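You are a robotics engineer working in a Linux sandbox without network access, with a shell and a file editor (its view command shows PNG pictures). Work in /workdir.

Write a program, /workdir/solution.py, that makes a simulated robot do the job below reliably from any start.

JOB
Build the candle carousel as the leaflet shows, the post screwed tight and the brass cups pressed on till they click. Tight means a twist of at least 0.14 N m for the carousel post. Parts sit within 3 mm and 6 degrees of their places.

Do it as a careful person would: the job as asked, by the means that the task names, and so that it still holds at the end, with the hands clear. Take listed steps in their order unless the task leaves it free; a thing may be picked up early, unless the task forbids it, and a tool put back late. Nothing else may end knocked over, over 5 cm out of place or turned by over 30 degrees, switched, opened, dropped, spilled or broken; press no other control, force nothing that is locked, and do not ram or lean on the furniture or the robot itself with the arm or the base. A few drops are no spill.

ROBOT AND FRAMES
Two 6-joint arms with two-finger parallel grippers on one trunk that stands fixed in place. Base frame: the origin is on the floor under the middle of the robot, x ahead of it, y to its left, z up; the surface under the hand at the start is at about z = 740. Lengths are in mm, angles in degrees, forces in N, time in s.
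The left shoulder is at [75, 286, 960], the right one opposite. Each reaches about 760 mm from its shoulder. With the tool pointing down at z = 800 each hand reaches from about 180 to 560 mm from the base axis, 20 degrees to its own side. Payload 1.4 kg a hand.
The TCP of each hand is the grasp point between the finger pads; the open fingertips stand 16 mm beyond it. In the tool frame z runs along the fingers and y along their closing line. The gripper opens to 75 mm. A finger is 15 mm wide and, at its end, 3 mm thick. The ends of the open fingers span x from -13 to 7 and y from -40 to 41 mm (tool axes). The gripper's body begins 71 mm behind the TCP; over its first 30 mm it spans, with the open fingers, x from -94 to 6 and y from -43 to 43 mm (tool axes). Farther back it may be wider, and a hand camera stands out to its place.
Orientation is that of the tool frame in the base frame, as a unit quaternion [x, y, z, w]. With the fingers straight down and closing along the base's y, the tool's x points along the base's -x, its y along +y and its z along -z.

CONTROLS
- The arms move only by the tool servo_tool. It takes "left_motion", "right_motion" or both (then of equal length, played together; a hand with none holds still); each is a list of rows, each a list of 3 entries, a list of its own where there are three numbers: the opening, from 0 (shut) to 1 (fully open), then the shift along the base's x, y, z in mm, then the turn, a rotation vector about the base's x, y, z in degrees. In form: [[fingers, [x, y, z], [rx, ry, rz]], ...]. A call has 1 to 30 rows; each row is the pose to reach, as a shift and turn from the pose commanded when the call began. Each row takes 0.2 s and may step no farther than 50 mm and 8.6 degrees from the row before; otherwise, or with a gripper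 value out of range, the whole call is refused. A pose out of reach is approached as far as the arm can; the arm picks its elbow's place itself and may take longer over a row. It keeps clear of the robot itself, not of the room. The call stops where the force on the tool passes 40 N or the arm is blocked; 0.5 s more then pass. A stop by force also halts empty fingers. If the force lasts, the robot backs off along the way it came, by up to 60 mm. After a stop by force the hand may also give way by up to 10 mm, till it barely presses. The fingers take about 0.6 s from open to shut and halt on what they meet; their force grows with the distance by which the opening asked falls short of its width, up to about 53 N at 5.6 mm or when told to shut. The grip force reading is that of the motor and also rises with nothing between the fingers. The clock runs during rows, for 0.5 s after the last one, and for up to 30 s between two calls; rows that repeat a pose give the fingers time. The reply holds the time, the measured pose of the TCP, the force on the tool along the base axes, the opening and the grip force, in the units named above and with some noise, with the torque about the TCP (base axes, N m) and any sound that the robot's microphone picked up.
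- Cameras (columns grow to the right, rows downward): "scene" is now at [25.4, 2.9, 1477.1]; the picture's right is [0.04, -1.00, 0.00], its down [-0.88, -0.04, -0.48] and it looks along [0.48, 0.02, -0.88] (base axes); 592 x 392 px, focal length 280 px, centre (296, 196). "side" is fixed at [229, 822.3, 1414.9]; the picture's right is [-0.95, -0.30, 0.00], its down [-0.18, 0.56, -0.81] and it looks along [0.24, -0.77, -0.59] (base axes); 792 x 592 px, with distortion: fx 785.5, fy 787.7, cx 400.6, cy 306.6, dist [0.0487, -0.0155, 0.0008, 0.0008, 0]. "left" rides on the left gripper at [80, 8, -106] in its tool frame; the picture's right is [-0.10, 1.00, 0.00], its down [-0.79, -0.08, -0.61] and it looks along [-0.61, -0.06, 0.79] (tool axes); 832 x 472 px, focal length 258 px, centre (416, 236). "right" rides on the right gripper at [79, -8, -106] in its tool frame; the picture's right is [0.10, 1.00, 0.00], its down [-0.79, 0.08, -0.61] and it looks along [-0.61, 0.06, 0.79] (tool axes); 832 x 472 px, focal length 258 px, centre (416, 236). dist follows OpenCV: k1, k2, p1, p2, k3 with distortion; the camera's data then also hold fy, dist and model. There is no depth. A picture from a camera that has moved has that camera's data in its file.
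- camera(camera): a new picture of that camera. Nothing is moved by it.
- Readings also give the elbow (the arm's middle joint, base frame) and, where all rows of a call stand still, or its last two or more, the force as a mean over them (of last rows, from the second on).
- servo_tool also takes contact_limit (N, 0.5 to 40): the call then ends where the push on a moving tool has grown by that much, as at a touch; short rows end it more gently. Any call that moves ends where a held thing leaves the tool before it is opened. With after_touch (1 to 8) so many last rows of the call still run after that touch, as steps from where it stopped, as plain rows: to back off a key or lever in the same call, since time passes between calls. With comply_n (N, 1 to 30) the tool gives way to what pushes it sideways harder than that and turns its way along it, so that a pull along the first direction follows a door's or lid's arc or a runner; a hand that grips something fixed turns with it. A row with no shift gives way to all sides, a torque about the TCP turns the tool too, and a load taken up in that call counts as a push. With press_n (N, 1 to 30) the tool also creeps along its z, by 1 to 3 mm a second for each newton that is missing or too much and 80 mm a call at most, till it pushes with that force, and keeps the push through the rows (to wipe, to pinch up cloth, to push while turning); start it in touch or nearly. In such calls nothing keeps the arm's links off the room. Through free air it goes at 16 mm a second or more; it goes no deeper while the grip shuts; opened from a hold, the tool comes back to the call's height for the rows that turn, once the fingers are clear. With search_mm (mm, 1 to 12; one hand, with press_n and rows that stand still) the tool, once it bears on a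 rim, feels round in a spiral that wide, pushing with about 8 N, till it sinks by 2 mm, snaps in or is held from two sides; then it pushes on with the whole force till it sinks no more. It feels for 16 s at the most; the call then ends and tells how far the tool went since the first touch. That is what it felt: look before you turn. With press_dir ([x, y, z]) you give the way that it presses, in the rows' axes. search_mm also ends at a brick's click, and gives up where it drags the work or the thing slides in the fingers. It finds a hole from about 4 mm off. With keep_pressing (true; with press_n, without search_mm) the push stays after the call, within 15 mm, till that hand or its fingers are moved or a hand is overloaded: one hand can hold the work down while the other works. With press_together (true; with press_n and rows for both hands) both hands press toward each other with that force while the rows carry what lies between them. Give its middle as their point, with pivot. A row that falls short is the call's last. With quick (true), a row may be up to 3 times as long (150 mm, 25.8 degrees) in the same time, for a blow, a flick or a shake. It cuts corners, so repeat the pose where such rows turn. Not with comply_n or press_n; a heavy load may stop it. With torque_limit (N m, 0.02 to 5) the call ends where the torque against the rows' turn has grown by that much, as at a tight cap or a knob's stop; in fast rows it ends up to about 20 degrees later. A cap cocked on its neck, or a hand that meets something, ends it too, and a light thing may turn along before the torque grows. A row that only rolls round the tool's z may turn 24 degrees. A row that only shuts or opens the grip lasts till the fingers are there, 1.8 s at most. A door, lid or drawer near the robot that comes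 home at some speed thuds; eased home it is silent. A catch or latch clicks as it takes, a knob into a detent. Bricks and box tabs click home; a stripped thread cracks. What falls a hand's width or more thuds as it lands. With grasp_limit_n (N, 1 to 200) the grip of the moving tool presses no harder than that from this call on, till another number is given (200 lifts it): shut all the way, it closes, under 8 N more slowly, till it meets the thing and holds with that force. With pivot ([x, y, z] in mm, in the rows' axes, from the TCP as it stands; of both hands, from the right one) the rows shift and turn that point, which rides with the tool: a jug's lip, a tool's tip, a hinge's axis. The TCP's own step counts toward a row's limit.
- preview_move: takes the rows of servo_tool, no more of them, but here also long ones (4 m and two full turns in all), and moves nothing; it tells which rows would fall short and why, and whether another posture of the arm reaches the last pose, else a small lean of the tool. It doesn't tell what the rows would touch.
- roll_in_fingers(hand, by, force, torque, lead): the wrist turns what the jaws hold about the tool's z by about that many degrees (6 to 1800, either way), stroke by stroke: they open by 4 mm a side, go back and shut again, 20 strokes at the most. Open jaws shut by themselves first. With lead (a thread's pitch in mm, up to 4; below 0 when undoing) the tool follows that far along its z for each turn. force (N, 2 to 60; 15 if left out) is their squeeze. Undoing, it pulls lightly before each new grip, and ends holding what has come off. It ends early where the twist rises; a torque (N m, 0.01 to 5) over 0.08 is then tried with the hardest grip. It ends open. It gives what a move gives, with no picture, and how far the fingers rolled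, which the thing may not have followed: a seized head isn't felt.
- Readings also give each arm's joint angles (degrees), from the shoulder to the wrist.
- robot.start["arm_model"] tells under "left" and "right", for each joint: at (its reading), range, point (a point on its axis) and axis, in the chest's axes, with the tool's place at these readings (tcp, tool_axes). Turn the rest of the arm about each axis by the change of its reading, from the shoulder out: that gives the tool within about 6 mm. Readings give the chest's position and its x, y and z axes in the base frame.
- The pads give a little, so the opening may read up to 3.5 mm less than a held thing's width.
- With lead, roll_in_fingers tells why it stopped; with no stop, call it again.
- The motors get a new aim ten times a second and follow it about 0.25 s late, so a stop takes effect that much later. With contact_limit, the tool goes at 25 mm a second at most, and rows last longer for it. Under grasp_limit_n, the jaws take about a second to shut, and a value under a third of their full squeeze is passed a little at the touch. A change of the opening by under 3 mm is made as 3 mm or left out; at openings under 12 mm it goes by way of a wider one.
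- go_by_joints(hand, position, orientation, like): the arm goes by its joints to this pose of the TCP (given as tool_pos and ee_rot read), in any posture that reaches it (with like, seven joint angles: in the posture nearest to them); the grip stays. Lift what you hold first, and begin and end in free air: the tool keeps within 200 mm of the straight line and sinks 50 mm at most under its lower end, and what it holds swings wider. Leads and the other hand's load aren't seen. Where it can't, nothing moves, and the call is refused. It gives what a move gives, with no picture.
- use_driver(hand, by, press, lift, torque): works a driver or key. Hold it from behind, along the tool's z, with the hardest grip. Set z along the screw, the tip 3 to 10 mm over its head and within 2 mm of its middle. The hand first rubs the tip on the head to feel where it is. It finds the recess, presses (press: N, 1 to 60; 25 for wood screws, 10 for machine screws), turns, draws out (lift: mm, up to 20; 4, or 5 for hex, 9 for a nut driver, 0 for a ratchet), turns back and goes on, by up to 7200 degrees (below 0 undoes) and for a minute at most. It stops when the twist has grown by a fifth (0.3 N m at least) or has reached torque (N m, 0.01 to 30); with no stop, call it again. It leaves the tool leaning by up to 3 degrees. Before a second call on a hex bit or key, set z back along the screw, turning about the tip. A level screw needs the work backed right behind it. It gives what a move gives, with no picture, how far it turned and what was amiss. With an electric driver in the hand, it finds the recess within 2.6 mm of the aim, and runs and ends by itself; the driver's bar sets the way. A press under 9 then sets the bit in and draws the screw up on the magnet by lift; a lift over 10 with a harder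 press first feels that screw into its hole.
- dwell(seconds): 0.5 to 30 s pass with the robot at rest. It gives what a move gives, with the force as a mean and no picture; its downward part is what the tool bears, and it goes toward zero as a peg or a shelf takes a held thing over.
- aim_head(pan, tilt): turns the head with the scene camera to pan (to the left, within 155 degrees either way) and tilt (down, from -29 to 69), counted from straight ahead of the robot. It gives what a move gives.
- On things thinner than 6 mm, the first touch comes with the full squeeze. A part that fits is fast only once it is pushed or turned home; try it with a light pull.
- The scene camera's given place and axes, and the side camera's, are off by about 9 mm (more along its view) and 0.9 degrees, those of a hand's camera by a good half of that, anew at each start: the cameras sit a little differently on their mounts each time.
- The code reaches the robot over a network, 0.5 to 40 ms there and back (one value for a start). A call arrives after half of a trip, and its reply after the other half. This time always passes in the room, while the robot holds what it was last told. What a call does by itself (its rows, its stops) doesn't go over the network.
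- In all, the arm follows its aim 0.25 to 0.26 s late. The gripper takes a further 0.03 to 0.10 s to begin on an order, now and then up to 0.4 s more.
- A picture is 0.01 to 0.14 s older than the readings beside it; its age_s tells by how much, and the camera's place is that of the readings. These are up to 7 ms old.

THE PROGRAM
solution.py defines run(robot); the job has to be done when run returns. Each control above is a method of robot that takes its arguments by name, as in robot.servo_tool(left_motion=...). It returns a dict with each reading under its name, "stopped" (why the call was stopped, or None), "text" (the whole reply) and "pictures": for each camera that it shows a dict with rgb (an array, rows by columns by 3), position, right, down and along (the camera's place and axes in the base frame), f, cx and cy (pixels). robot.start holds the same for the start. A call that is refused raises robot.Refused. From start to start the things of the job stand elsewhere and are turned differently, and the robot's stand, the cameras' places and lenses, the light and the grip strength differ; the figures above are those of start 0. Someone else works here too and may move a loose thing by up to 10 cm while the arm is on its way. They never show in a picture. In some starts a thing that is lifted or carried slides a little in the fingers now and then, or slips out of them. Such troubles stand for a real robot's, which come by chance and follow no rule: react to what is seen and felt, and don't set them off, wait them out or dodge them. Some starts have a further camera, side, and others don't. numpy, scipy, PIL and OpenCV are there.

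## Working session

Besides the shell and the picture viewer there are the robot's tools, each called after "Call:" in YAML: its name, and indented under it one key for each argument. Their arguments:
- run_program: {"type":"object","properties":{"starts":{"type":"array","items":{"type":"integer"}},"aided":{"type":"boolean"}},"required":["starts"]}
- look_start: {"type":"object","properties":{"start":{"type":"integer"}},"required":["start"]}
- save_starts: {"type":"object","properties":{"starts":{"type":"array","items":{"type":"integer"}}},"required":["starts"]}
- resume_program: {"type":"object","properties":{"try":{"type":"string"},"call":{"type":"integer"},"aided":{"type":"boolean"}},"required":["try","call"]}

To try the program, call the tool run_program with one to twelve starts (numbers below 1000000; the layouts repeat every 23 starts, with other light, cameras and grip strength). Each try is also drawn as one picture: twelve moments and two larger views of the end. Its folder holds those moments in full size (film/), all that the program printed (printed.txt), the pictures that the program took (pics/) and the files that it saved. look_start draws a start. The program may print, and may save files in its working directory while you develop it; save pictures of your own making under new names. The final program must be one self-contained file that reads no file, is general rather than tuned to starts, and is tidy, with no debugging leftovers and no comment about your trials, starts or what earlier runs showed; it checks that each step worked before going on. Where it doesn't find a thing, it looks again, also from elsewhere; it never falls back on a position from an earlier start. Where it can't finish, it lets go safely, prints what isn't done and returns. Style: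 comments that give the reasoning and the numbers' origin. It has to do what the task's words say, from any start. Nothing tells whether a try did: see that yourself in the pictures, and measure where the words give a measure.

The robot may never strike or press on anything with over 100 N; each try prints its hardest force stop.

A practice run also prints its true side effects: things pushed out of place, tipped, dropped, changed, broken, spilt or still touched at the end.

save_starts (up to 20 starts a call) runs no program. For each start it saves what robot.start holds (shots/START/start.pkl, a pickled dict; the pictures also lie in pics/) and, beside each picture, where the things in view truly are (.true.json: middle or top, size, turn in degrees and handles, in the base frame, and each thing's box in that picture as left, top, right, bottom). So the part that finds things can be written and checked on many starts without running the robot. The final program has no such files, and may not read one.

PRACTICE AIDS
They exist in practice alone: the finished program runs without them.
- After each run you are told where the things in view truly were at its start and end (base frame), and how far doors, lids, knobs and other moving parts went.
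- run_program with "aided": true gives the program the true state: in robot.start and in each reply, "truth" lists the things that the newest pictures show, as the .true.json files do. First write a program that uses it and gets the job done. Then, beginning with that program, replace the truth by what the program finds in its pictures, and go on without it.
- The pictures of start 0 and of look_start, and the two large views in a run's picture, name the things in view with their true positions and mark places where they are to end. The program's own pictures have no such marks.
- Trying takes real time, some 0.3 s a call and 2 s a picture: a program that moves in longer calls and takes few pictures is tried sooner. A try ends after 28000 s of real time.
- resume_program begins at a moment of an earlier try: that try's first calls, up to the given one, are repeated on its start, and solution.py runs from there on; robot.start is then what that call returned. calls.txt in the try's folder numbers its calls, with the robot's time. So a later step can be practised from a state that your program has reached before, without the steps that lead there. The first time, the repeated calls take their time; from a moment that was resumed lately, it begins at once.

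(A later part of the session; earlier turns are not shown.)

```bash
cd /workdir && cat src/e_calibrate.py src/f_parts.py src/g_world.py
```

```text
# ---------------------------------------------------------------------------------------------
# Calibration
# ---------------------------------------------------------------------------------------------

# The part of the table that the arms can reach, as a grid.
CORNER, CELL, GRID = np.array([120.0, -680.0]), 4.0, (180, 360)
RIM = Shape("brown", BASE.pieces)


def find_mount(arm, shots):
    """Where the camera truly sits on the hand, from how the open fingers show in it."""
    old = arm.given_mount
    arm.given_mount = twist(np.median(arm.mounts, axis=0), old[:3, 3]) @ old
    for shot in shots:
        shot.reading = shot.reading @ old @ inv(arm.given_mount)
    views = [Shot({"rgb": s.raw, "f": s.f, "cx": s.centre[0] + 0.5, "cy": s.centre[1] + 0.5},
                  arm.given_mount) for s in shots[:4]]
    for view in views:
        view.hidden[int(view.centre[1] + 0.21 * view.f):] = 1  # the sliders begin here
    fit = Fit(views, fingers(shots[0].width), np.eye(4), [4, 4, 5, 0.35, 0.35, 0.35],
              (14, 10, 7, 5, 4, 3, 2))
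    if fit.share < 0.4:
        raise Trouble(f"the {arm.name} camera does not show the fingers")
    arm.mount = inv(fit.pose) @ arm.given_mount


def spot_base(shots):
    """The base anywhere on the table: the one brown disc that is 200 mm wide."""
    seen = sum(s.flat(1 - s.hidden, TABLE + 15, CORNER, GRID, CELL) for s in shots)
    brown = sum(s.flat((s.colour("brown") - s.colour("table")) * (1 - s.hidden), TABLE + 15,
                       CORNER, GRID, CELL) for s in shots) / (seen + 0.01)
    radius = np.hypot(*np.mgrid[-30:31, -30:31]) * CELL
    disc = np.float32(radius < 95) - ((radius > 105) & (radius < 120))
    score = cv2.filter2D(brown, -1, disc, borderType=cv2.BORDER_CONSTANT)
    return shift([*(CORNER + CELL * np.array(np.unravel_index(score.argmax(), GRID))), TABLE])


def fit_base(shot, guess, spread, reaches):
    """The base in one picture, whichever way it is turned; None if it isn't clearly there."""
    rim = Fit([shot], RIM, guess, spread, reaches)
    if rim.share < 0.3:
        return None
    fit = Fit([shot], BASE, best_turn([shot], BASE, rim.pose, 90), [10, 10, 10, 3, 3, 5],
              (4, 3, 2, 2))
    return fit if fit.share > 0.55 and fit.count > 110 else None


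def calibrate(arms, shots):
    """Finds the joint errors that make all pictures agree on one base, lying on the table."""
    sightings = [(s, fit_base(s, spot_base([s]), [20, 20, 20, 3, 3, 0.1], (16, 11, 7, 5, 3)))
                 for s in shots]
    sightings = [(s, fit) for s, fit in sightings if fit]
    if not sightings:
        raise Trouble("the base is not in sight")
    middle = np.median([fit.pose[:2, 3] for _, fit in sightings], axis=0)
    turns = np.radians([4 * heading(fit.pose[:, 0]) for _, fit in sightings])
    base = shift([*middle, TABLE]) @ turn(np.angle(np.exp(1j * turns).sum(), deg=True) / 4 * Z)
    for _ in range(2):
        base = adjust_arms(arms, sightings, base)
        sightings = [(s, fit_base(s.arm.place(s), base, [5, 5, 5, 1, 1, 0.1], (6, 4, 3)))
                     for s in shots]
        sightings = [(s, fit) for s, fit in sightings if fit]
    for arm in arms:
        if sum(s.arm is arm and norm(fit.pose[:3, 3] - base[:3, 3]) < 6
               for s, fit in sightings) < 4:
            raise Trouble(f"too few pictures of the {arm.name} hand agree on the base")
    return base


def adjust_arms(arms, sightings, base):
    """One least-squares round over both arms' errors and the base's place and turn."""
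    groups = []
    for arm in arms:
        own = [(s, fit) for s, fit in sightings if s.arm is arm]
        if own:
            # The holes repeat every 90 degrees. Backlash adds about 0.6 mm and 0.15 degrees
            # to what a picture leaves open.
            seen = [inv(s.tool) @ fit.pose @ turn(90 * Z * round(
                heading((inv(fit.pose) @ base)[:, 0]) / 90)) for s, fit in own]
            scales = [np.linalg.cholesky(inv(inv(fit.information + 1e-3 * np.eye(6))
                                             + np.diag([0.6**2] * 3 + [0.15**2] * 3))).T
                      for _, fit in own]
            groups.append((arm, np.array([s.reading for s, _ in own]), np.array(seen),
                           np.array(scales)))

    def moved(x):
        return twist([x[0], x[1], 0, 0, 0, x[2]], base[:3, 3]) @ base

    def misses(x):
        target, result = moved(x), []
        for (arm, readings, seen, scales), scaled in zip(groups, np.split(x[3:], len(groups))):
            arm.errors = Arm.TYPICAL + scaled * Arm.DOUBT
            found = arm.true(readings) @ seen
            miss = np.c_[(found - target)[:, :3] @ [*BASE.middle, 1], rotvec(found @ inv(target))]
            # In the middle of the workspace the fingertips are within a few mm of their reading.
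            middle = tool_pose([400, 150 * arm.side, 800])
            result += [np.einsum("nij,nj->ni", scales, miss).ravel(), scaled,
                       gap(arm.true(middle), middle)[:3] / 3]
        return np.concatenate(result)

    x = np.zeros(3 + len(Arm.DOUBT) * len(groups))
    for loss in ("soft_l1", "cauchy"):
        x = least_squares(misses, x, loss=loss, f_scale=2.5, max_nfev=20).x
    misses(x)
    return moved(x)


# ---------------------------------------------------------------------------------------------
# The kinds of parts, and finding them
# ---------------------------------------------------------------------------------------------

def leaning(angle):
    """Which way is up, in a round part's frame, when its axis leans by this much."""
    return apply(turn(angle * Y), Z)


class Kind:
    """`rests` are the ways a part can lie: which way is up in its frame, and the heights of
    its lowest point above the table (on a rack or on the base it is not 0). They are the faces
    of the part's hull that have its centre of mass above them."""

    def __init__(self, name, shape, count, rests):
        self.name, self.shape, self.count, self.rests = name, shape, count, rests
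        self.round = shape is not VANE

    def resting(self, up, yaw=0.0, place=(0, 0), height=0.0):
        """The pose in which the part rests with its middle over a place."""
        up = unit(np.array(up, float))
        pose = turn(yaw * Z) @ turn(swing(up, Z) if up[2] > -0.999 else 180 * X)
        return shift([*(place - apply(pose, self.shape.middle)[:2]),
                      TABLE + height - apply(pose, self.shape.corners)[:, 2].min()]) @ pose


ON_SIDE, BLADE_FLAT = (0.106, -0.982, 0.159), (-0.16, -0.54, 0.83)  # the usual rests of a vane
KINDS = {kind.name: kind for kind in (
    Kind("post", POST, 1, [(Z, [0]), (leaning(92), [0, 20])]),
    Kind("tree", TREE, 4, [(Z, [0, 20]), (leaning(101), [0, 20])]),
    Kind("cup", CUP, 4, [(Z, [0, 20]), (leaning(90), [0, 20]), (-Z, [0, 20])]),
    Kind("candle", CANDLE, 4, [(Z, [0, 6]), (leaning(90), [0, 20])]),
    Kind("hub", HUB, 1, [(Z, [0, 20]), (leaning(90), [0]), (-Z, [0, 20])]),
    Kind("vane", VANE, 6, [(ON_SIDE, [0, 20]), (BLADE_FLAT, [0, 10, 20]), ((-0.05, 0, 1), [11]),
                           ((0.132, 0.991, 0), [0]), ((-0.1, 0.5, -0.86), [0, 20])]))}
LEVELS = np.arange(0, 133, CELL)  # heights above the table; the post's wood ends at 124


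class Survey:
    """Several pictures merged into a grid of small cubes over the table.

    For each colour a cube holds the pictures' vote, from 1 (all show that colour there) to -1
    (all show bare table behind it). Any other colour may be something in the way, so it counts
    only a third against.
    """

    def __init__(self, shots):
        self.shots = shots
        names = ["table", "brown", "beech", "green", "brass", "red", "birch"]
        sums = np.zeros((len(LEVELS), *GRID, len(names) + 1), np.float32)
        cells = CORNER + CELL * np.moveaxis(np.indices(GRID), 0, -1)
        for shot in shots:
            seen = 1 - shot.hidden
            layers = np.dstack([shot.colour(name) * seen for name in names] + [seen])
            nearness = np.float32(200**2 / (200**2 + norm(cells - shot.eye[:2, 3]) ** 2))
            for k, level in enumerate(LEVELS):
                flat = np.dstack([shot.flat(layers[..., c:c + 4].copy(), TABLE + level, CORNER,
                                            GRID, CELL) for c in (0, 4)])
                sums[k] += flat * nearness[..., None]
        self.shares = dict(zip(names, np.moveaxis(sums[..., :-1] / (sums[..., -1:] + 0.05), -1, 0)))

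    def votes(self, colour):
        own, table = self.shares[colour], self.shares["table"]
        return own - table - (1 - own - table) / 3

    def presence(self, shape, pose):
        """The mean vote for a shape's colour inside it."""
        cubes = (apply(pose, shape.core) - [*CORNER, TABLE])[:, [2, 0, 1]] / CELL
        return ndimage.map_coordinates(self.votes(shape.colour), cubes.T, order=1).mean()

    def guesses(self, kind):
        """Resting poses in which a kind's shape covers its colour and little else, best first."""
        votes = self.votes(kind.shape.colour)
        seeds = np.argwhere(votes[:12].max(0) > 0.25)
        votes = np.pad(votes, ((0, 30), (30, 30), (30, 30)), constant_values=-1)
        strides = np.array([votes.shape[2], 1, votes[0].size])
        anchors = (seeds + 30) @ strides[:2]
        guesses = []
        for rest, (up, heights) in enumerate(kind.rests):
            yaws = [0] if kind.round and abs(up[2]) > 0.99 else range(0, 360, 8)
            poses = [kind.resting(up, yaw, height=h) for h in heights for yaw in yaws]
            scores = np.zeros((len(poses), len(seeds)))
            for score, pose in zip(scores, poses):
                for points, sign in ((kind.shape.core, 1), (kind.shape.halo, -1)):
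                    cubes = np.rint((apply(pose, points) - TABLE * Z) / CELL).astype(int)
                    cubes = cubes[cubes[:, 2] >= 0]
                    score += sign * votes.ravel()[anchors[:, None] + cubes @ strides].mean(1)
            best, left = scores.argmax(0), scores.max(0)
            for _ in range(kind.count + 4):
                if not len(left) or left.max() < 0.45:
                    break
                k = left.argmax()
                guesses.append((left[k], shift([*(CORNER + CELL * seeds[k]), 0]) @ poses[best[k]]))
                left[norm(seeds - seeds[k]) * CELL < 20] = 0
        return sorted(guesses, key=lambda guess: -guess[0])

    def confirm(self, kind, pose):
        """Fits a guess to the pictures that show it best; returns the pose and how well it fits."""
        core = apply(pose, kind.shape.core)
        showing = [(s.sees(s.project(core)).mean() - norm(s.eye[:3, 3] - core[0]) / 1000, k)
                   for k, s in enumerate(self.shots) if s.sees(s.project(core)).mean() > 0.7]
        shots = [self.shots[k] for _, k in sorted(showing, reverse=True)[:4]]
        if not shots:
            return pose, 0.0
        lean = 0.3 if kind.round and abs(pose[2, 2]) > 0.99 else 6
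        pose = Fit(shots, kind.shape, pose, [4, 4, 0.3, lean, lean, 6], (5, 3, 2)).pose
        shares = sorted(Fit([s], kind.shape, pose, [1.5, 1.5, 1.5, 1, 1, 1], (3, 2)).share
                        for s in shots)
        return pose, np.mean(shares[-3:])

    def find(self, kind, taken):
        """The poses of the parts of one kind, the surest first, leaving out those in `taken`."""
        checked = []
        for score, pose in self.guesses(kind):
            rivals = [c[0] for c in checked if overlap(kind, pose, c[1])]
            if any(overlap(kind, pose, other) for other in taken) or max(rivals + [0]) > 1.9 + score:
                continue
            pose, share = self.confirm(kind, pose)
            if score > 0.55 and share > 0.45:
                # A hub or cup looks much the same upside down, but is rarely so.
                checked.append((score + 2 * share + 0.3 * (kind.round and tilt(pose) < 10), pose))
        found = []
        for _, pose in sorted(checked, key=lambda c: -c[0]):
            if not any(overlap(kind, pose, other) for other in found):
                found.append(pose)
        return found[:kind.count - len(taken)]


def overlap(kind, pose, other):
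    return (kind.shape.distance(apply(inv(other) @ pose, kind.shape.core)) < 4).mean() > 0.25


# ---------------------------------------------------------------------------------------------
# What stands on the table, and how much room it leaves
# ---------------------------------------------------------------------------------------------

def map_clutter(shots, known):
    """Points on everything that is neither table nor part, and the cells of bare table.

    A cube is empty if pictures show bare table behind it, and nothing floats. Pixels that show
    known parts say nothing either way.
    """
    sums = np.zeros((len(LEVELS), *GRID, 3), np.float32)
    for shot in shots:
        seen = (1 - shot.hidden) * (sum(shot.mask(shape, pose, 4) for shape, pose in known) == 0)
        wood = np.maximum(shot.colour("brown"), shot.colour("beech"))
        layers = np.dstack([seen, shot.colour("table") * seen, wood * seen]).astype(np.float32)
        for k, level in enumerate(LEVELS):
            sums[k] += shot.flat(layers, TABLE + level, CORNER, GRID, CELL)
    seen, table, wood = np.moveaxis(sums, -1, 0)
    solid = table < 0.3 + 0.1 * seen
    top = np.zeros(GRID, np.uint8)
    bare = ndimage.binary_opening(~solid[0], np.ones((5, 5)))
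    cv2.fillConvexPoly(top, cv2.convexHull(np.argwhere(bare)[:, ::-1].astype(np.int32)), 1)
    top = ndimage.binary_erosion(top, iterations=3, border_value=1)
    solid[0] = ndimage.binary_opening(solid[0] & top & (seen[0] > 0.9), np.ones((2, 2)))
    for shape, pose in known:
        cells = np.argwhere(solid[0])
        near = shape.distance(apply(inv(pose), np.c_[CORNER + CELL * cells,
                                                     np.full(len(cells), TABLE + 3)])) < 3
        solid[0][tuple(cells[near].T)] = False
    heights = np.cumprod(solid, axis=0).sum(0) * CELL + CELL * solid[0]
    blobs, count = ndimage.label(solid[0])
    for blob in (blobs == k + 1 for k in range(count)):
        if blob.sum() < 40:
            heights[blob] = 92  # a small foot may bear a wire that is too thin to carve
        elif blob.sum() < 1000 and wood[0][blob].sum() > 0.5 * seen[0][blob].sum():
            heights[blob] = np.minimum(heights[blob], 21)  # the racks are 20 mm high
        elif blob.sum() > 1000:
            # A leaflet hides the table behind it. It leans back by 25 to 30 degrees.
            slope = 2.2 * CELL * np.cumsum(blob, axis=0)
            heights[blob] = np.where(heights > LEVELS[-1] + CELL, np.minimum(slope, 230),
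                                     np.minimum(heights, slope + 20))[blob]
    columns = heights[..., None] > np.arange(0, 240, CELL)
    shell = np.argwhere(columns & ~ndimage.binary_erosion(columns, border_value=1))
    return shell * CELL + [*CORNER, TABLE], top & ~solid[0]


def ball_grid(xs, ys, zs, radius):
    return np.c_[box(xs, ys, zs), np.full(len(xs) * len(ys) * len(zs), float(radius))]


def finger_balls(width):
    """Balls (x, y, z, radius) that fill the fingers, in the tool frame."""
    rows = [(14.4, 5, -2.6, 3, 1.6), (10, 4, -7, 3, 2.2), (4, 3.5, -12, 3, 2.8),
            (-3, 3, -16, 3, 3.4), (-12, 2.5, -21, 4, 4.4), (-24, 0, -24, 3, 7), (-40, -3, -33, 3, 10)]
    return np.vstack([ball_grid(np.linspace(near, far, count), [s * (width / 2 + r)], [z], r)
                      for z, near, far, count, r in rows for s in (-1, 1)])


def hand_balls(width):
    """The same for the rest of the hand: sliders, body, motor, wrist and camera."""
    slider = width / 2 + 17
    return np.vstack([
        ball_grid([-58, -40, -22, -3], [-slider, -slider / 3, slider / 3, slider], [-64], 11),
        ball_grid(np.linspace(-81, -7, 5), np.linspace(-36, 36, 5), [-86], 16),
        [[-44, 0, -118, 34], [*WRIST, 48], [88, 0, -114, 24], [55, 0, -135, 20], [20, 0, -135, 20]]])


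FOREARM = np.r_[ball_grid([-180, -120, -60], [0], [-30], 50), ball_grid([0, 40], [0], [0], 50)]


class Part:
    """A thing on the table. Once it is built in, it has a `seat`, and `home` is its pose on
    what bears it. `held` is its pose in the tool frame while it is carried."""

    def __init__(self, kind, pose):
        self.kind, self.shape, self.pose = kind, kind.shape, pose
        self.seat = self.home = self.held = self.choice = None
        self.failures = np.zeros(2 * len(GRASPS[kind.name]))  # by arm and grasp


class Room:
    """Tells how far an arm keeps from everything, as things stand now."""

    AMPLE = 25.0  # more clearance than this isn't worth telling apart

    def __init__(self, clutter, base, parts):
        self.base = base[:3, 3]
        self.tree = cKDTree(np.vstack([clutter, [self.base]]
                                      + [apply(part.pose, part.shape.skin) for part in parts]))

    def from_things(self, points, reach):
        """Distances from everything but the table itself."""
        slab = np.abs(points - [0, 0, PLATFORM[1] - 30]) - [PLATFORM[0], 430, 30]
        base = np.stack([norm(points[..., :2] - self.base[:2]) - 100,
                         points[..., 2] - TABLE - 20], axis=-1)
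        return np.minimum.reduce([self.tree.query(points, distance_upper_bound=reach)[0],
                                  norm(np.maximum(slab, 0)), norm(np.maximum(base, 0))])

    def around(self, poses, balls, rise=0.0):
        """For each pose, the clearance of balls that ride on it, after lifting them by `rise`."""
        points = np.c_[balls[:, :3], np.ones(len(balls))] @ poses[..., :3, :].swapaxes(-1, -2)
        points[..., 2] += rise
        room = np.minimum(self.from_things(points, balls[:, 3].max() + self.AMPLE),
                          points[..., 2] - TABLE) - balls[:, 3]
        return np.minimum(room.min(-1), self.AMPLE)

    def clearance(self, arm, postures, width, load=None, fingers_rise=0.0):
        """For each posture. `load` is points on a held part, in the tool frame."""
        links = arm.links(postures)
        tools = links[..., 6, :, :]
        rooms = [self.around(tools, finger_balls(width), fingers_rise),
                 self.around(tools, hand_balls(width)),
                 self.around(links[..., 3, :, :], FOREARM)]
        if load is not None:
            rooms.append(self.around(tools, np.c_[load, np.full(len(load), 2.0)]))
        return np.min(rooms, axis=0)
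```

```bash
cd /workdir && cat src/h_plan.py src/i_bench.py
```

```text
# ---------------------------------------------------------------------------------------------
# Planning: which hand takes which part how, and where it is set down on the way if need be
# ---------------------------------------------------------------------------------------------

PAD = np.array([0.5, 0, 11.5])  # the middle of the pads' ends, 4.5 mm short of the tips
SPINS = np.array([turn(a * Z) for a in range(0, 360, 12)])


class Grasp:
    """`pose` is the tool in the part's frame, `width` what lies between the pads."""

    def __init__(self, at, orientation, pitch, width, gap_, cost):
        self.pose = shift(at) @ orientation @ tool_pose(np.zeros(3), 0, pitch) @ shift(-PAD)
        self.width, self.opening, self.cost = width, width + 2 * gap_, cost


def round_grasps(height, width, steepest=45):
    """Across the axis. Pitches beyond `steepest` only serve to turn a fallen part over."""
    pitches = [-45, -30, -15, 0, 10, 20, 30, 38, 45, 55, 75, 90, 105, 125, 135, 150, 170, 195, 225]
    return [Grasp(height * Z, np.eye(4), pitch, width, 7,
                  min(abs(pitch - 15) / 40, 1) + (abs(pitch) > steepest)) for pitch in pitches]


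def vane_grasps():
    """The bar by its sides from above, as it has to be put in, or by its top and bottom.

    With the camera on the tenon's side, the tenon and its slot are in view.
    """
    grasps = []
    for yaw, pitch in itertools.product((0, 180), (-20, 0, 15, 28, 38)):
        cost = abs(pitch - 10) / 50
        grasps.append(Grasp([11 if yaw == 0 else 16, 0, 8.5], turn(yaw * Z), pitch, 10, 5,
                            cost + yaw / 150))
        for side in (-1, 1):
            grasps.append(Grasp([21 if yaw else 19, 2 * side, 6],
                                turn(-90 * side * X) @ turn(yaw * Z), pitch, 12, 5, cost))
    return grasps


# Trees are held by their widest tier, the post by its neck.
GRASPS = {"post": round_grasps(90, 19.5), "tree": round_grasps(16, 28.5), "cup": round_grasps(10, 24),
          "candle": round_grasps(45, 14, 60), "hub": round_grasps(18, 56), "vane": vane_grasps()}


def way_out(tools):
    """The steepest way up on which open fingers stay beside what they have let go."""
    closing = tools[..., :3, 1]
    return unit(Z - closing * closing[..., 2:])


def lifted(tools, distance):
    tools = tools.copy()
    tools[..., :3, 3] += distance * way_out(tools)
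    return tools


def stances(arm, kind, grasps, poses, room):
    """For each pose of a part and each grasp: the cost of the best stance, and its tool pose."""
    spins = SPINS if kind.round else SPINS[:1]
    costs, best = [], []
    for grasp in grasps:
        tools = (np.array(poses)[:, None] @ spins @ grasp.pose).reshape(-1, 4, 4)
        cost = np.full(len(tools), np.inf)
        k = np.flatnonzero((tools[:, 2, 2] < -0.4) & (np.abs(tools[:, 2, 1]) < (
            0.12 if kind.round else 0.85)))
        if len(k):
            postures, slack = arm.solve(tools[k])
            above, slack_above = arm.solve(lifted(tools[k], 35))
            slack = np.minimum(slack, slack_above + 2)
            k, postures, above, slack = (v[slack > 3] for v in (k, postures, above, slack))
        if len(k):
            # Fingertips have to come close to what is under them, but to nothing beside them.
            free = room.clearance(arm, np.array([postures, above]), grasp.opening,
                                  fingers_rise=11).min(0)
            fits = (free > 3) & (room.around(tools[k], finger_balls(grasp.opening)) > 0.8)
            cost[k] = np.where(fits, 4 * ramp(free, 16, 3) ** 2 + 1.5 * ramp(slack, 14, 3) ** 2
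                               + np.abs(postures[:, 5]) / 400, np.inf)
        cost = cost.reshape(len(poses), -1)
        costs.append(cost.min(1) + grasp.cost / 2)
        best.append(tools.reshape(len(poses), -1, 4, 4)[np.arange(len(poses)), cost.argmin(1)])
    return np.stack(costs, axis=1), np.stack(best, axis=1)


def resting_places(kind, part, room, bare):
    """Poses on free spots of the table in which the part can be set down, with their risks."""
    spots = box(range(220, 600, 20), range(-400, 401, 20), [TABLE + 20])
    cells = tuple(np.int32((spots[:, :2] - CORNER) / CELL).T)
    free = np.minimum(room.from_things(spots, 99), CELL * ndimage.distance_transform_edt(bare)[cells])
    # Roomy spots that both arms reach are best; they are taken well apart.
    merit = np.minimum(free, 80) - norm(spots[:, :2] - [340, 0]) / 10
    places = [apply(part.pose, kind.shape.middle)[:2]]
    while len(places) < 14 and merit.max() > -99:
        places.append(spots[merit.argmax(), :2])
        merit[(norm(spots[:, :2] - places[-1]) < 55) | (free < 28)] = -np.inf
    if kind.round:
        rests = [(Z, 0, [0])]
        if tilt(part.pose) > 20:
            rests.append((kind.rests[1][0], 1, range(0, 360, 30)))
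    else:
        rests = [(up, 0, range(0, 360, 24)) for up in (BLADE_FLAT, ON_SIDE)]
    poses = np.array([kind.resting(up, yaw, place) for up, _, yaws in rests for yaw in yaws
                      for place in places])
    risks = np.array([risk for _, risk, yaws in rests for _ in yaws for _ in places], float)
    points = np.c_[kind.shape.core, np.ones(len(kind.shape.core))] @ poses[:, :3].swapaxes(1, 2)
    free = np.minimum(room.from_things(points, 30), norm(points[..., :2] - room.base[:2]) - 100)
    free = free.min(1) - 3
    cells = np.clip(np.int32((points[..., :2] - CORNER) / CELL), 0, np.subtract(GRID, 1))
    good = (free > 8) & bare[cells[..., 0], cells[..., 1]].all(1)
    return list(poses[good]), (risks + ramp(free, 20, 8))[good]


class Leg:
    """One carry: an arm takes the part with `grasp` at tool pose `take` and lets go at `put`."""

    EFFORT = 2.0  # a further carry is worth this much in stance costs

    def __init__(self, arms, part, seats, room, places=(), risks=()):
        """The first carry of the cheapest chain from the part's pose to any of the seats."""
        grasps = GRASPS[part.kind.name]
        poses = [part.pose, *(seat.pose for seat in seats), *places]
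        costs, tools = (np.concatenate(both, axis=1) for both in zip(*(
            stances(arm, part.kind, grasps, poses, room) for arm in arms)))
        costs[:1 + len(seats)] += part.failures
        to_go = np.r_[np.inf, np.zeros(len(seats)), np.full(len(places), np.inf)]
        for _ in range(4):
            onward = costs + (costs + to_go[:, None]).min(0) + self.EFFORT
            to_go[1 + len(seats):] = onward[1 + len(seats):].min(1) + risks
        self.part = part
        self.choice = part.choice if any(arm.load is part for arm in arms) else onward[0].argmin()
        self.arm, self.grasp = arms[self.choice // len(grasps)], grasps[self.choice % len(grasps)]
        costs, tools = costs[:, self.choice], tools[:, self.choice]
        if self.arm.load is part:
            # It goes on as it lies in the fingers; any place is better than none.
            actual = copy.copy(self.grasp)
            actual.pose = inv(part.held)
            costs, tools = (v[:, 0] for v in stances(self.arm, part.kind, [actual], poses, room))
            costs[0], costs[1:1 + len(seats)] = 0, costs[1:1 + len(seats)] + part.failures[self.choice]
            to_go[1:] = np.minimum(to_go[1:], 50)
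        goal = (costs + to_go).argmin()
        self.cost = costs[0] + costs[goal] + to_go[goal] + self.EFFORT
        self.take, self.put = tools[0], tools[goal]
        self.goal, self.seat = poses[goal], seats[goal - 1] if 0 < goal <= len(seats) else None


def raised(arm, posture, height):
    """Postures that take the TCP up to a height: straight up as far as the arm reaches, then
    on by turning the shoulder."""
    pose = arm.tool(posture)
    steps = [shift(dz * Z) @ pose for dz in np.arange(0, max(height - pose[2, 3], 0) + 10, 10)]
    postures, slack = arm.solve(np.array(steps))
    postures = np.vstack([posture, postures[1:][np.minimum.accumulate(slack[1:]) > 1]])
    while arm.tool(postures[-1])[2, 3] < height - 5 and postures[-1, 1] > -40:
        postures = np.vstack([postures, np.clip(postures[-1] + [0, -2, 0, 2, 0, 0], -999, HIGHEST - 1)])
    return postures


def route(arm, goal, room, load=None, over=95):
    """A way through the joints to a posture: up, across and down, no higher than it has to be.

    Far moves keep `over` mm above the table: 95 clears any loose part, wherever it has been put.
    """
    start = arm.posture
    hang = 16 if load is None else max(16, arm.pose[2, 3] - apply(arm.pose, load)[:, 2].min())
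    far = norm(gap(arm.tool(goal), arm.pose)[:3]) > 40 or np.abs(goal - start).max() > 15
    lowest = TABLE + over + hang if far else 0
    heights = [lowest, *range(int(max(lowest, 850)) + 25, 1100, 25)]
    detours = [np.zeros(6)] + [np.array([swerve, -20 * pull, 25 * pull, -5 * pull, 0, 0])
                               for pull in (1, 0, 2) for swerve in (0, -20, 20) if pull or swerve]
    ends = room.clearance(arm, np.array([start, goal]), arm.opening, load).min()
    best = (-np.inf, None)
    for detour, height in itertools.product(detours, heights):
        up, down = raised(arm, start, height), raised(arm, goal, height)[::-1]
        via = np.clip((up[-1] + down[0]) / 2 + detour, LOWEST + 1, HIGHEST - 1)
        across = densify(np.array([up[-1], via, down[0]]), 1.0)
        path = densify(np.vstack([up, across, down]), 1.0)
        if arm.tool(across)[:, 2, 3].min() < lowest - 15:
            continue
        free = room.clearance(arm, path, arm.opening, load).min()
        if free > min(ends - 2.5, 15) and room.clearance(
                arm, across, arm.opening, load).min() > (15 if far else ends - 2.5):
            return path
        best = max(best, (free, path), key=lambda option: option[0])
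    if best[0] < min(ends - 3, 5):
        raise Trouble(f"no clear way for the {arm.name} arm")
    return best[1]


# ---------------------------------------------------------------------------------------------
# Looking over the table and moving about it
# ---------------------------------------------------------------------------------------------

# TCP, yaw and pitch from which the left camera sees its half of the table and the middle, each
# place from several sides. The right arm mirrors them.
TABLE_VIEWS = [((260, 380, 965), 0, -8), ((260, 170, 965), 0, -8), ((290, 20, 945), -70, 0),
               ((470, 100, 940), -25, 10), ((500, 330, 940), 0, 10), ((430, 400, 940), -80, 0),
               ((380, 100, 940), 55, 0)]
PARKED = ((230, 430, 980), 25, 5)


def view_posture(arm, view):
    position, yaw, pitch = view
    return inverse(arm.side, tool_pose(np.multiply(position, [1, arm.side, 1]),
                                       yaw * arm.side, pitch))[0]


def views_of(arm, point, count, height=935):
    """Postures, as unlike each other as can be, in which the camera sees a point well."""
    poses = []
    for yaw, pitch, roll, across, up in itertools.product(
            range(-120, 121, 20), (0, 15, 30), (-25, 0, 25), (-0.6, 0, 0.6), (0.25, 0.5)):
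        pose = tool_pose([0, 0, height], yaw, pitch, roll)
        eye = pose @ arm.mount
        ray = unit(eye[:3, :3] @ [across, -up, 1])
        pose[:2, 3] = point[:2] - (eye[:3, 3] + ray * (TABLE + 20 - eye[2, 3]) / ray[2])[:2]
        if ray[2] < -0.6 and 270 < pose[0, 3] < 560 and pose[1, 3] * arm.side > -150:
            poses.append(pose)
    postures, slack = inverse(arm.side, np.reshape(poses, (-1, 4, 4)))
    postures, weight = postures[slack > 8], np.array([1, 1, 1, 1, 1, 0.4])
    if len(postures) <= count:
        return list(postures)
    chosen = [np.abs((postures - postures.mean(0)) * weight).sum(1).argmax()]
    while len(chosen) < count:
        chosen.append(norm((postures[:, None] - postures[chosen]) * weight).min(1).argmax())
    return sorted(postures[chosen], key=lambda posture: -posture[5])


def cover(shot, shape, poses):
    """For each pose, how well a shape covers its colour in a picture, from -1 to 1."""
    def share(points):
        uv = shot.project(np.c_[points, np.ones(len(points))] @ poses[:, :3].swapaxes(1, 2))
        seen = sample(shot.hidden, uv) < 0.5
        return (sample(shot.colour(shape.colour), uv) * seen).sum(1) / (seen.sum(1) + 1)

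    return share(shape.core) - share(shape.halo)


def best_overlap(shot, shape, poses):
    return poses[cover(shot, shape, poses).argmax()]


def hang(arm, part):
    """How far the fingers, or the part in them, reach below the TCP."""
    lowest = apply(arm.pose @ part.held, part.shape.corners)[:, 2].min() if part else np.inf
    return max(16, arm.pose[2, 3] - lowest)


ROTOR = ("hub", "vane")


class Bench:
    """The two arms, and what is known of the table."""

    def __init__(self, robot):
        self.arms = [Arm(robot, name) for name in ("left", "right")]
        self.base = shift([0, 0, TABLE])
        self.clutter, self.bare = np.zeros((0, 3)), None
        self.parts = []
        self.busy = list(self.arms)  # those that are not parked

    def built(self, name=None):
        return [p for p in self.parts if p.seat and name in (None, p.kind.name)]

    def loose(self, name):
        return [p for p in self.parts if not p.seat and p.kind.name == name]

    def room(self, without=None):
        return Room(self.clutter, self.base, [
            p for p in self.parts if p is not without and all(p is not a.load for a in self.arms)])

    def on(self, bearer):
        return bearer.pose if bearer else self.base

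    def set_base(self, pose):
        self.base = pose
        for part in sorted(self.built(), key=lambda part: list(KINDS).index(part.kind.name)):
            part.pose = self.on(part.seat.bearer) @ part.home

    def park(self, arm):
        if arm in self.busy:
            self.go(arm, view_posture(arm, PARKED), over=170)
            self.busy.remove(arm)

    def go(self, arm, posture, over=95):
        load = arm.load and apply(arm.load.held, arm.load.shape.skin[:150])
        stopped = arm.follow(route(arm, posture, self.room(), load, over))
        if stopped:
            raise Trouble(f"the {arm.name} arm was stopped on its way: {stopped}")

    def travel(self, arm, posture, over=95):
        """Only one arm at a time is over the table, so they never meet."""
        for other in self.arms:
            if other is not arm:
                self.park(other)
        if arm not in self.busy:
            self.busy.append(arm)
        self.go(arm, posture, over)

    def pictures(self, arm, postures):
        shots = []
        for posture in postures:
            lowest = TABLE + (229 if self.built("hub") else 170) + hang(arm, arm.load)
            self.travel(arm, raised(arm, posture, lowest)[-1], over=170)
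            shots.append(arm.look())
            if arm.load:
                shots[-1].hidden[shots[-1].mask(arm.load.shape, arm.pose @ arm.load.held, 12) > 0] = 1
        return shots

    def first_look(self):
        """Calibrates both arms and surveys the table."""
        shots = []
        for arm in self.arms:
            own = self.pictures(arm, [view_posture(arm, view) for view in TABLE_VIEWS])
            find_mount(arm, own)
            shots += [arm.place(shot) for shot in own]
            shots += self.pictures(arm, views_of(arm, spot_base(shots)[:3, 3], 5))
        self.base = calibrate(self.arms, shots)
        self.take_stock(shots)

    def look_again(self, round_):
        """Surveys the table anew, each round from slightly different places."""
        shots = []
        for arm in sorted(self.arms, key=lambda arm: arm not in self.busy):
            aside = [*polar(25 * (round_ > 0), 137 * round_), 0]
            shots += self.pictures(arm, [view_posture(arm, (np.add(position, aside), yaw, pitch))
                                         for position, yaw, pitch in TABLE_VIEWS])
        self.find_base(shots)
        self.take_stock(shots)

    def group(self, bearer=None):
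        """The base, or a part on it, with all that it bears; the rotor turns by itself."""
        others = [(part.shape, inv(self.on(bearer)) @ part.pose) for part in self.built()
                  if (part.seat.bearer is bearer if bearer else part.kind.name not in ROTOR)]
        if bearer:
            return Group(bearer.shape, others)
        taken = [cup.seat.number for cup in self.built("cup")]
        return Group(BASE, others + [(PIN, shift([*pin, 20])) for k, pin in enumerate(PINS)
                                     if k not in taken])

    def find_base(self, shots):
        """Finds the base with all that is built on it, wherever it has been put."""
        spot = spot_base(shots)
        middle = spot[:3, 3] + 20 * Z
        shots = sorted((s for s in shots if s.sees(s.project([middle]))[0]),
                       key=lambda s: norm(s.eye[:3, 3] - middle))[:5]
        group = self.group()
        spot = Fit(shots, RIM, spot, [20, 20, 0.5, 0.1, 0.1, 0.1], (16, 11, 7, 5, 3)).pose
        turns = np.arange(-180, 180, 2)
        poses = np.array([spot @ turn((heading(self.base[:, 0]) + a) * Z) for a in turns])
        # Of turns that look alike, the least is taken.
        merit = sum(cover(shot, shape, poses @ at) for shot in shots for shape, at in group.others)
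        fit = Fit(shots, group, poses[(merit - np.abs(turns) / 180 * len(shots) / 2).argmax()],
                  [5, 5, 0.5, 0.1, 0.1, 4])
        if fit.share < 0.35:
            raise Trouble("the base is not in sight")
        self.set_base(fit.pose)
        for hub in self.built("hub"):
            group = self.group(hub)
            poses = np.array([hub.pose @ turn(a * Z) for a in turns])
            merit = sum(cover(shot, shape, poses @ at) for shot in shots for shape, at in group.others)
            start = poses[(merit - np.abs(turns) / 180 * len(shots) / 2).argmax()]
            start = start if group.others else best_turn(shots, HUB, start, 60)
            pose = Fit(shots, group, start, [1, 1, 1, 1, 1, 4]).pose
            hub.home = inv(hub.seat.bearer.pose) @ pose
            self.set_base(self.base)

    def take_stock(self, shots):
        """Finds all loose parts and everything that is in the way."""
        survey = Survey(shots)
        for part in self.built():
            bearer = part.seat.bearer
            if bearer and not bearer.seat or survey.presence(part.shape, part.pose) < -0.05:
                print(f"a {part.kind.name} has left its seat")
                part.seat = None
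        old, self.parts = self.parts, self.built() + [arm.load for arm in self.arms if arm.load]
        for name, kind in KINDS.items():
            missing = kind.count - sum(part.kind is kind for part in self.parts)
            for pose in survey.find(kind, [p.pose for p in self.built(name)])[:missing] if missing else []:
                self.parts.append(Part(kind, pose))
                for other in old:
                    if other.kind is kind and overlap(kind, pose, other.pose):
                        self.parts[-1].failures = other.failures
        self.clutter, self.bare = map_clutter(shots, [(BASE, self.base)] + [
            (p.shape, p.pose) for p in self.parts if not any(p is arm.load for arm in self.arms)])
```

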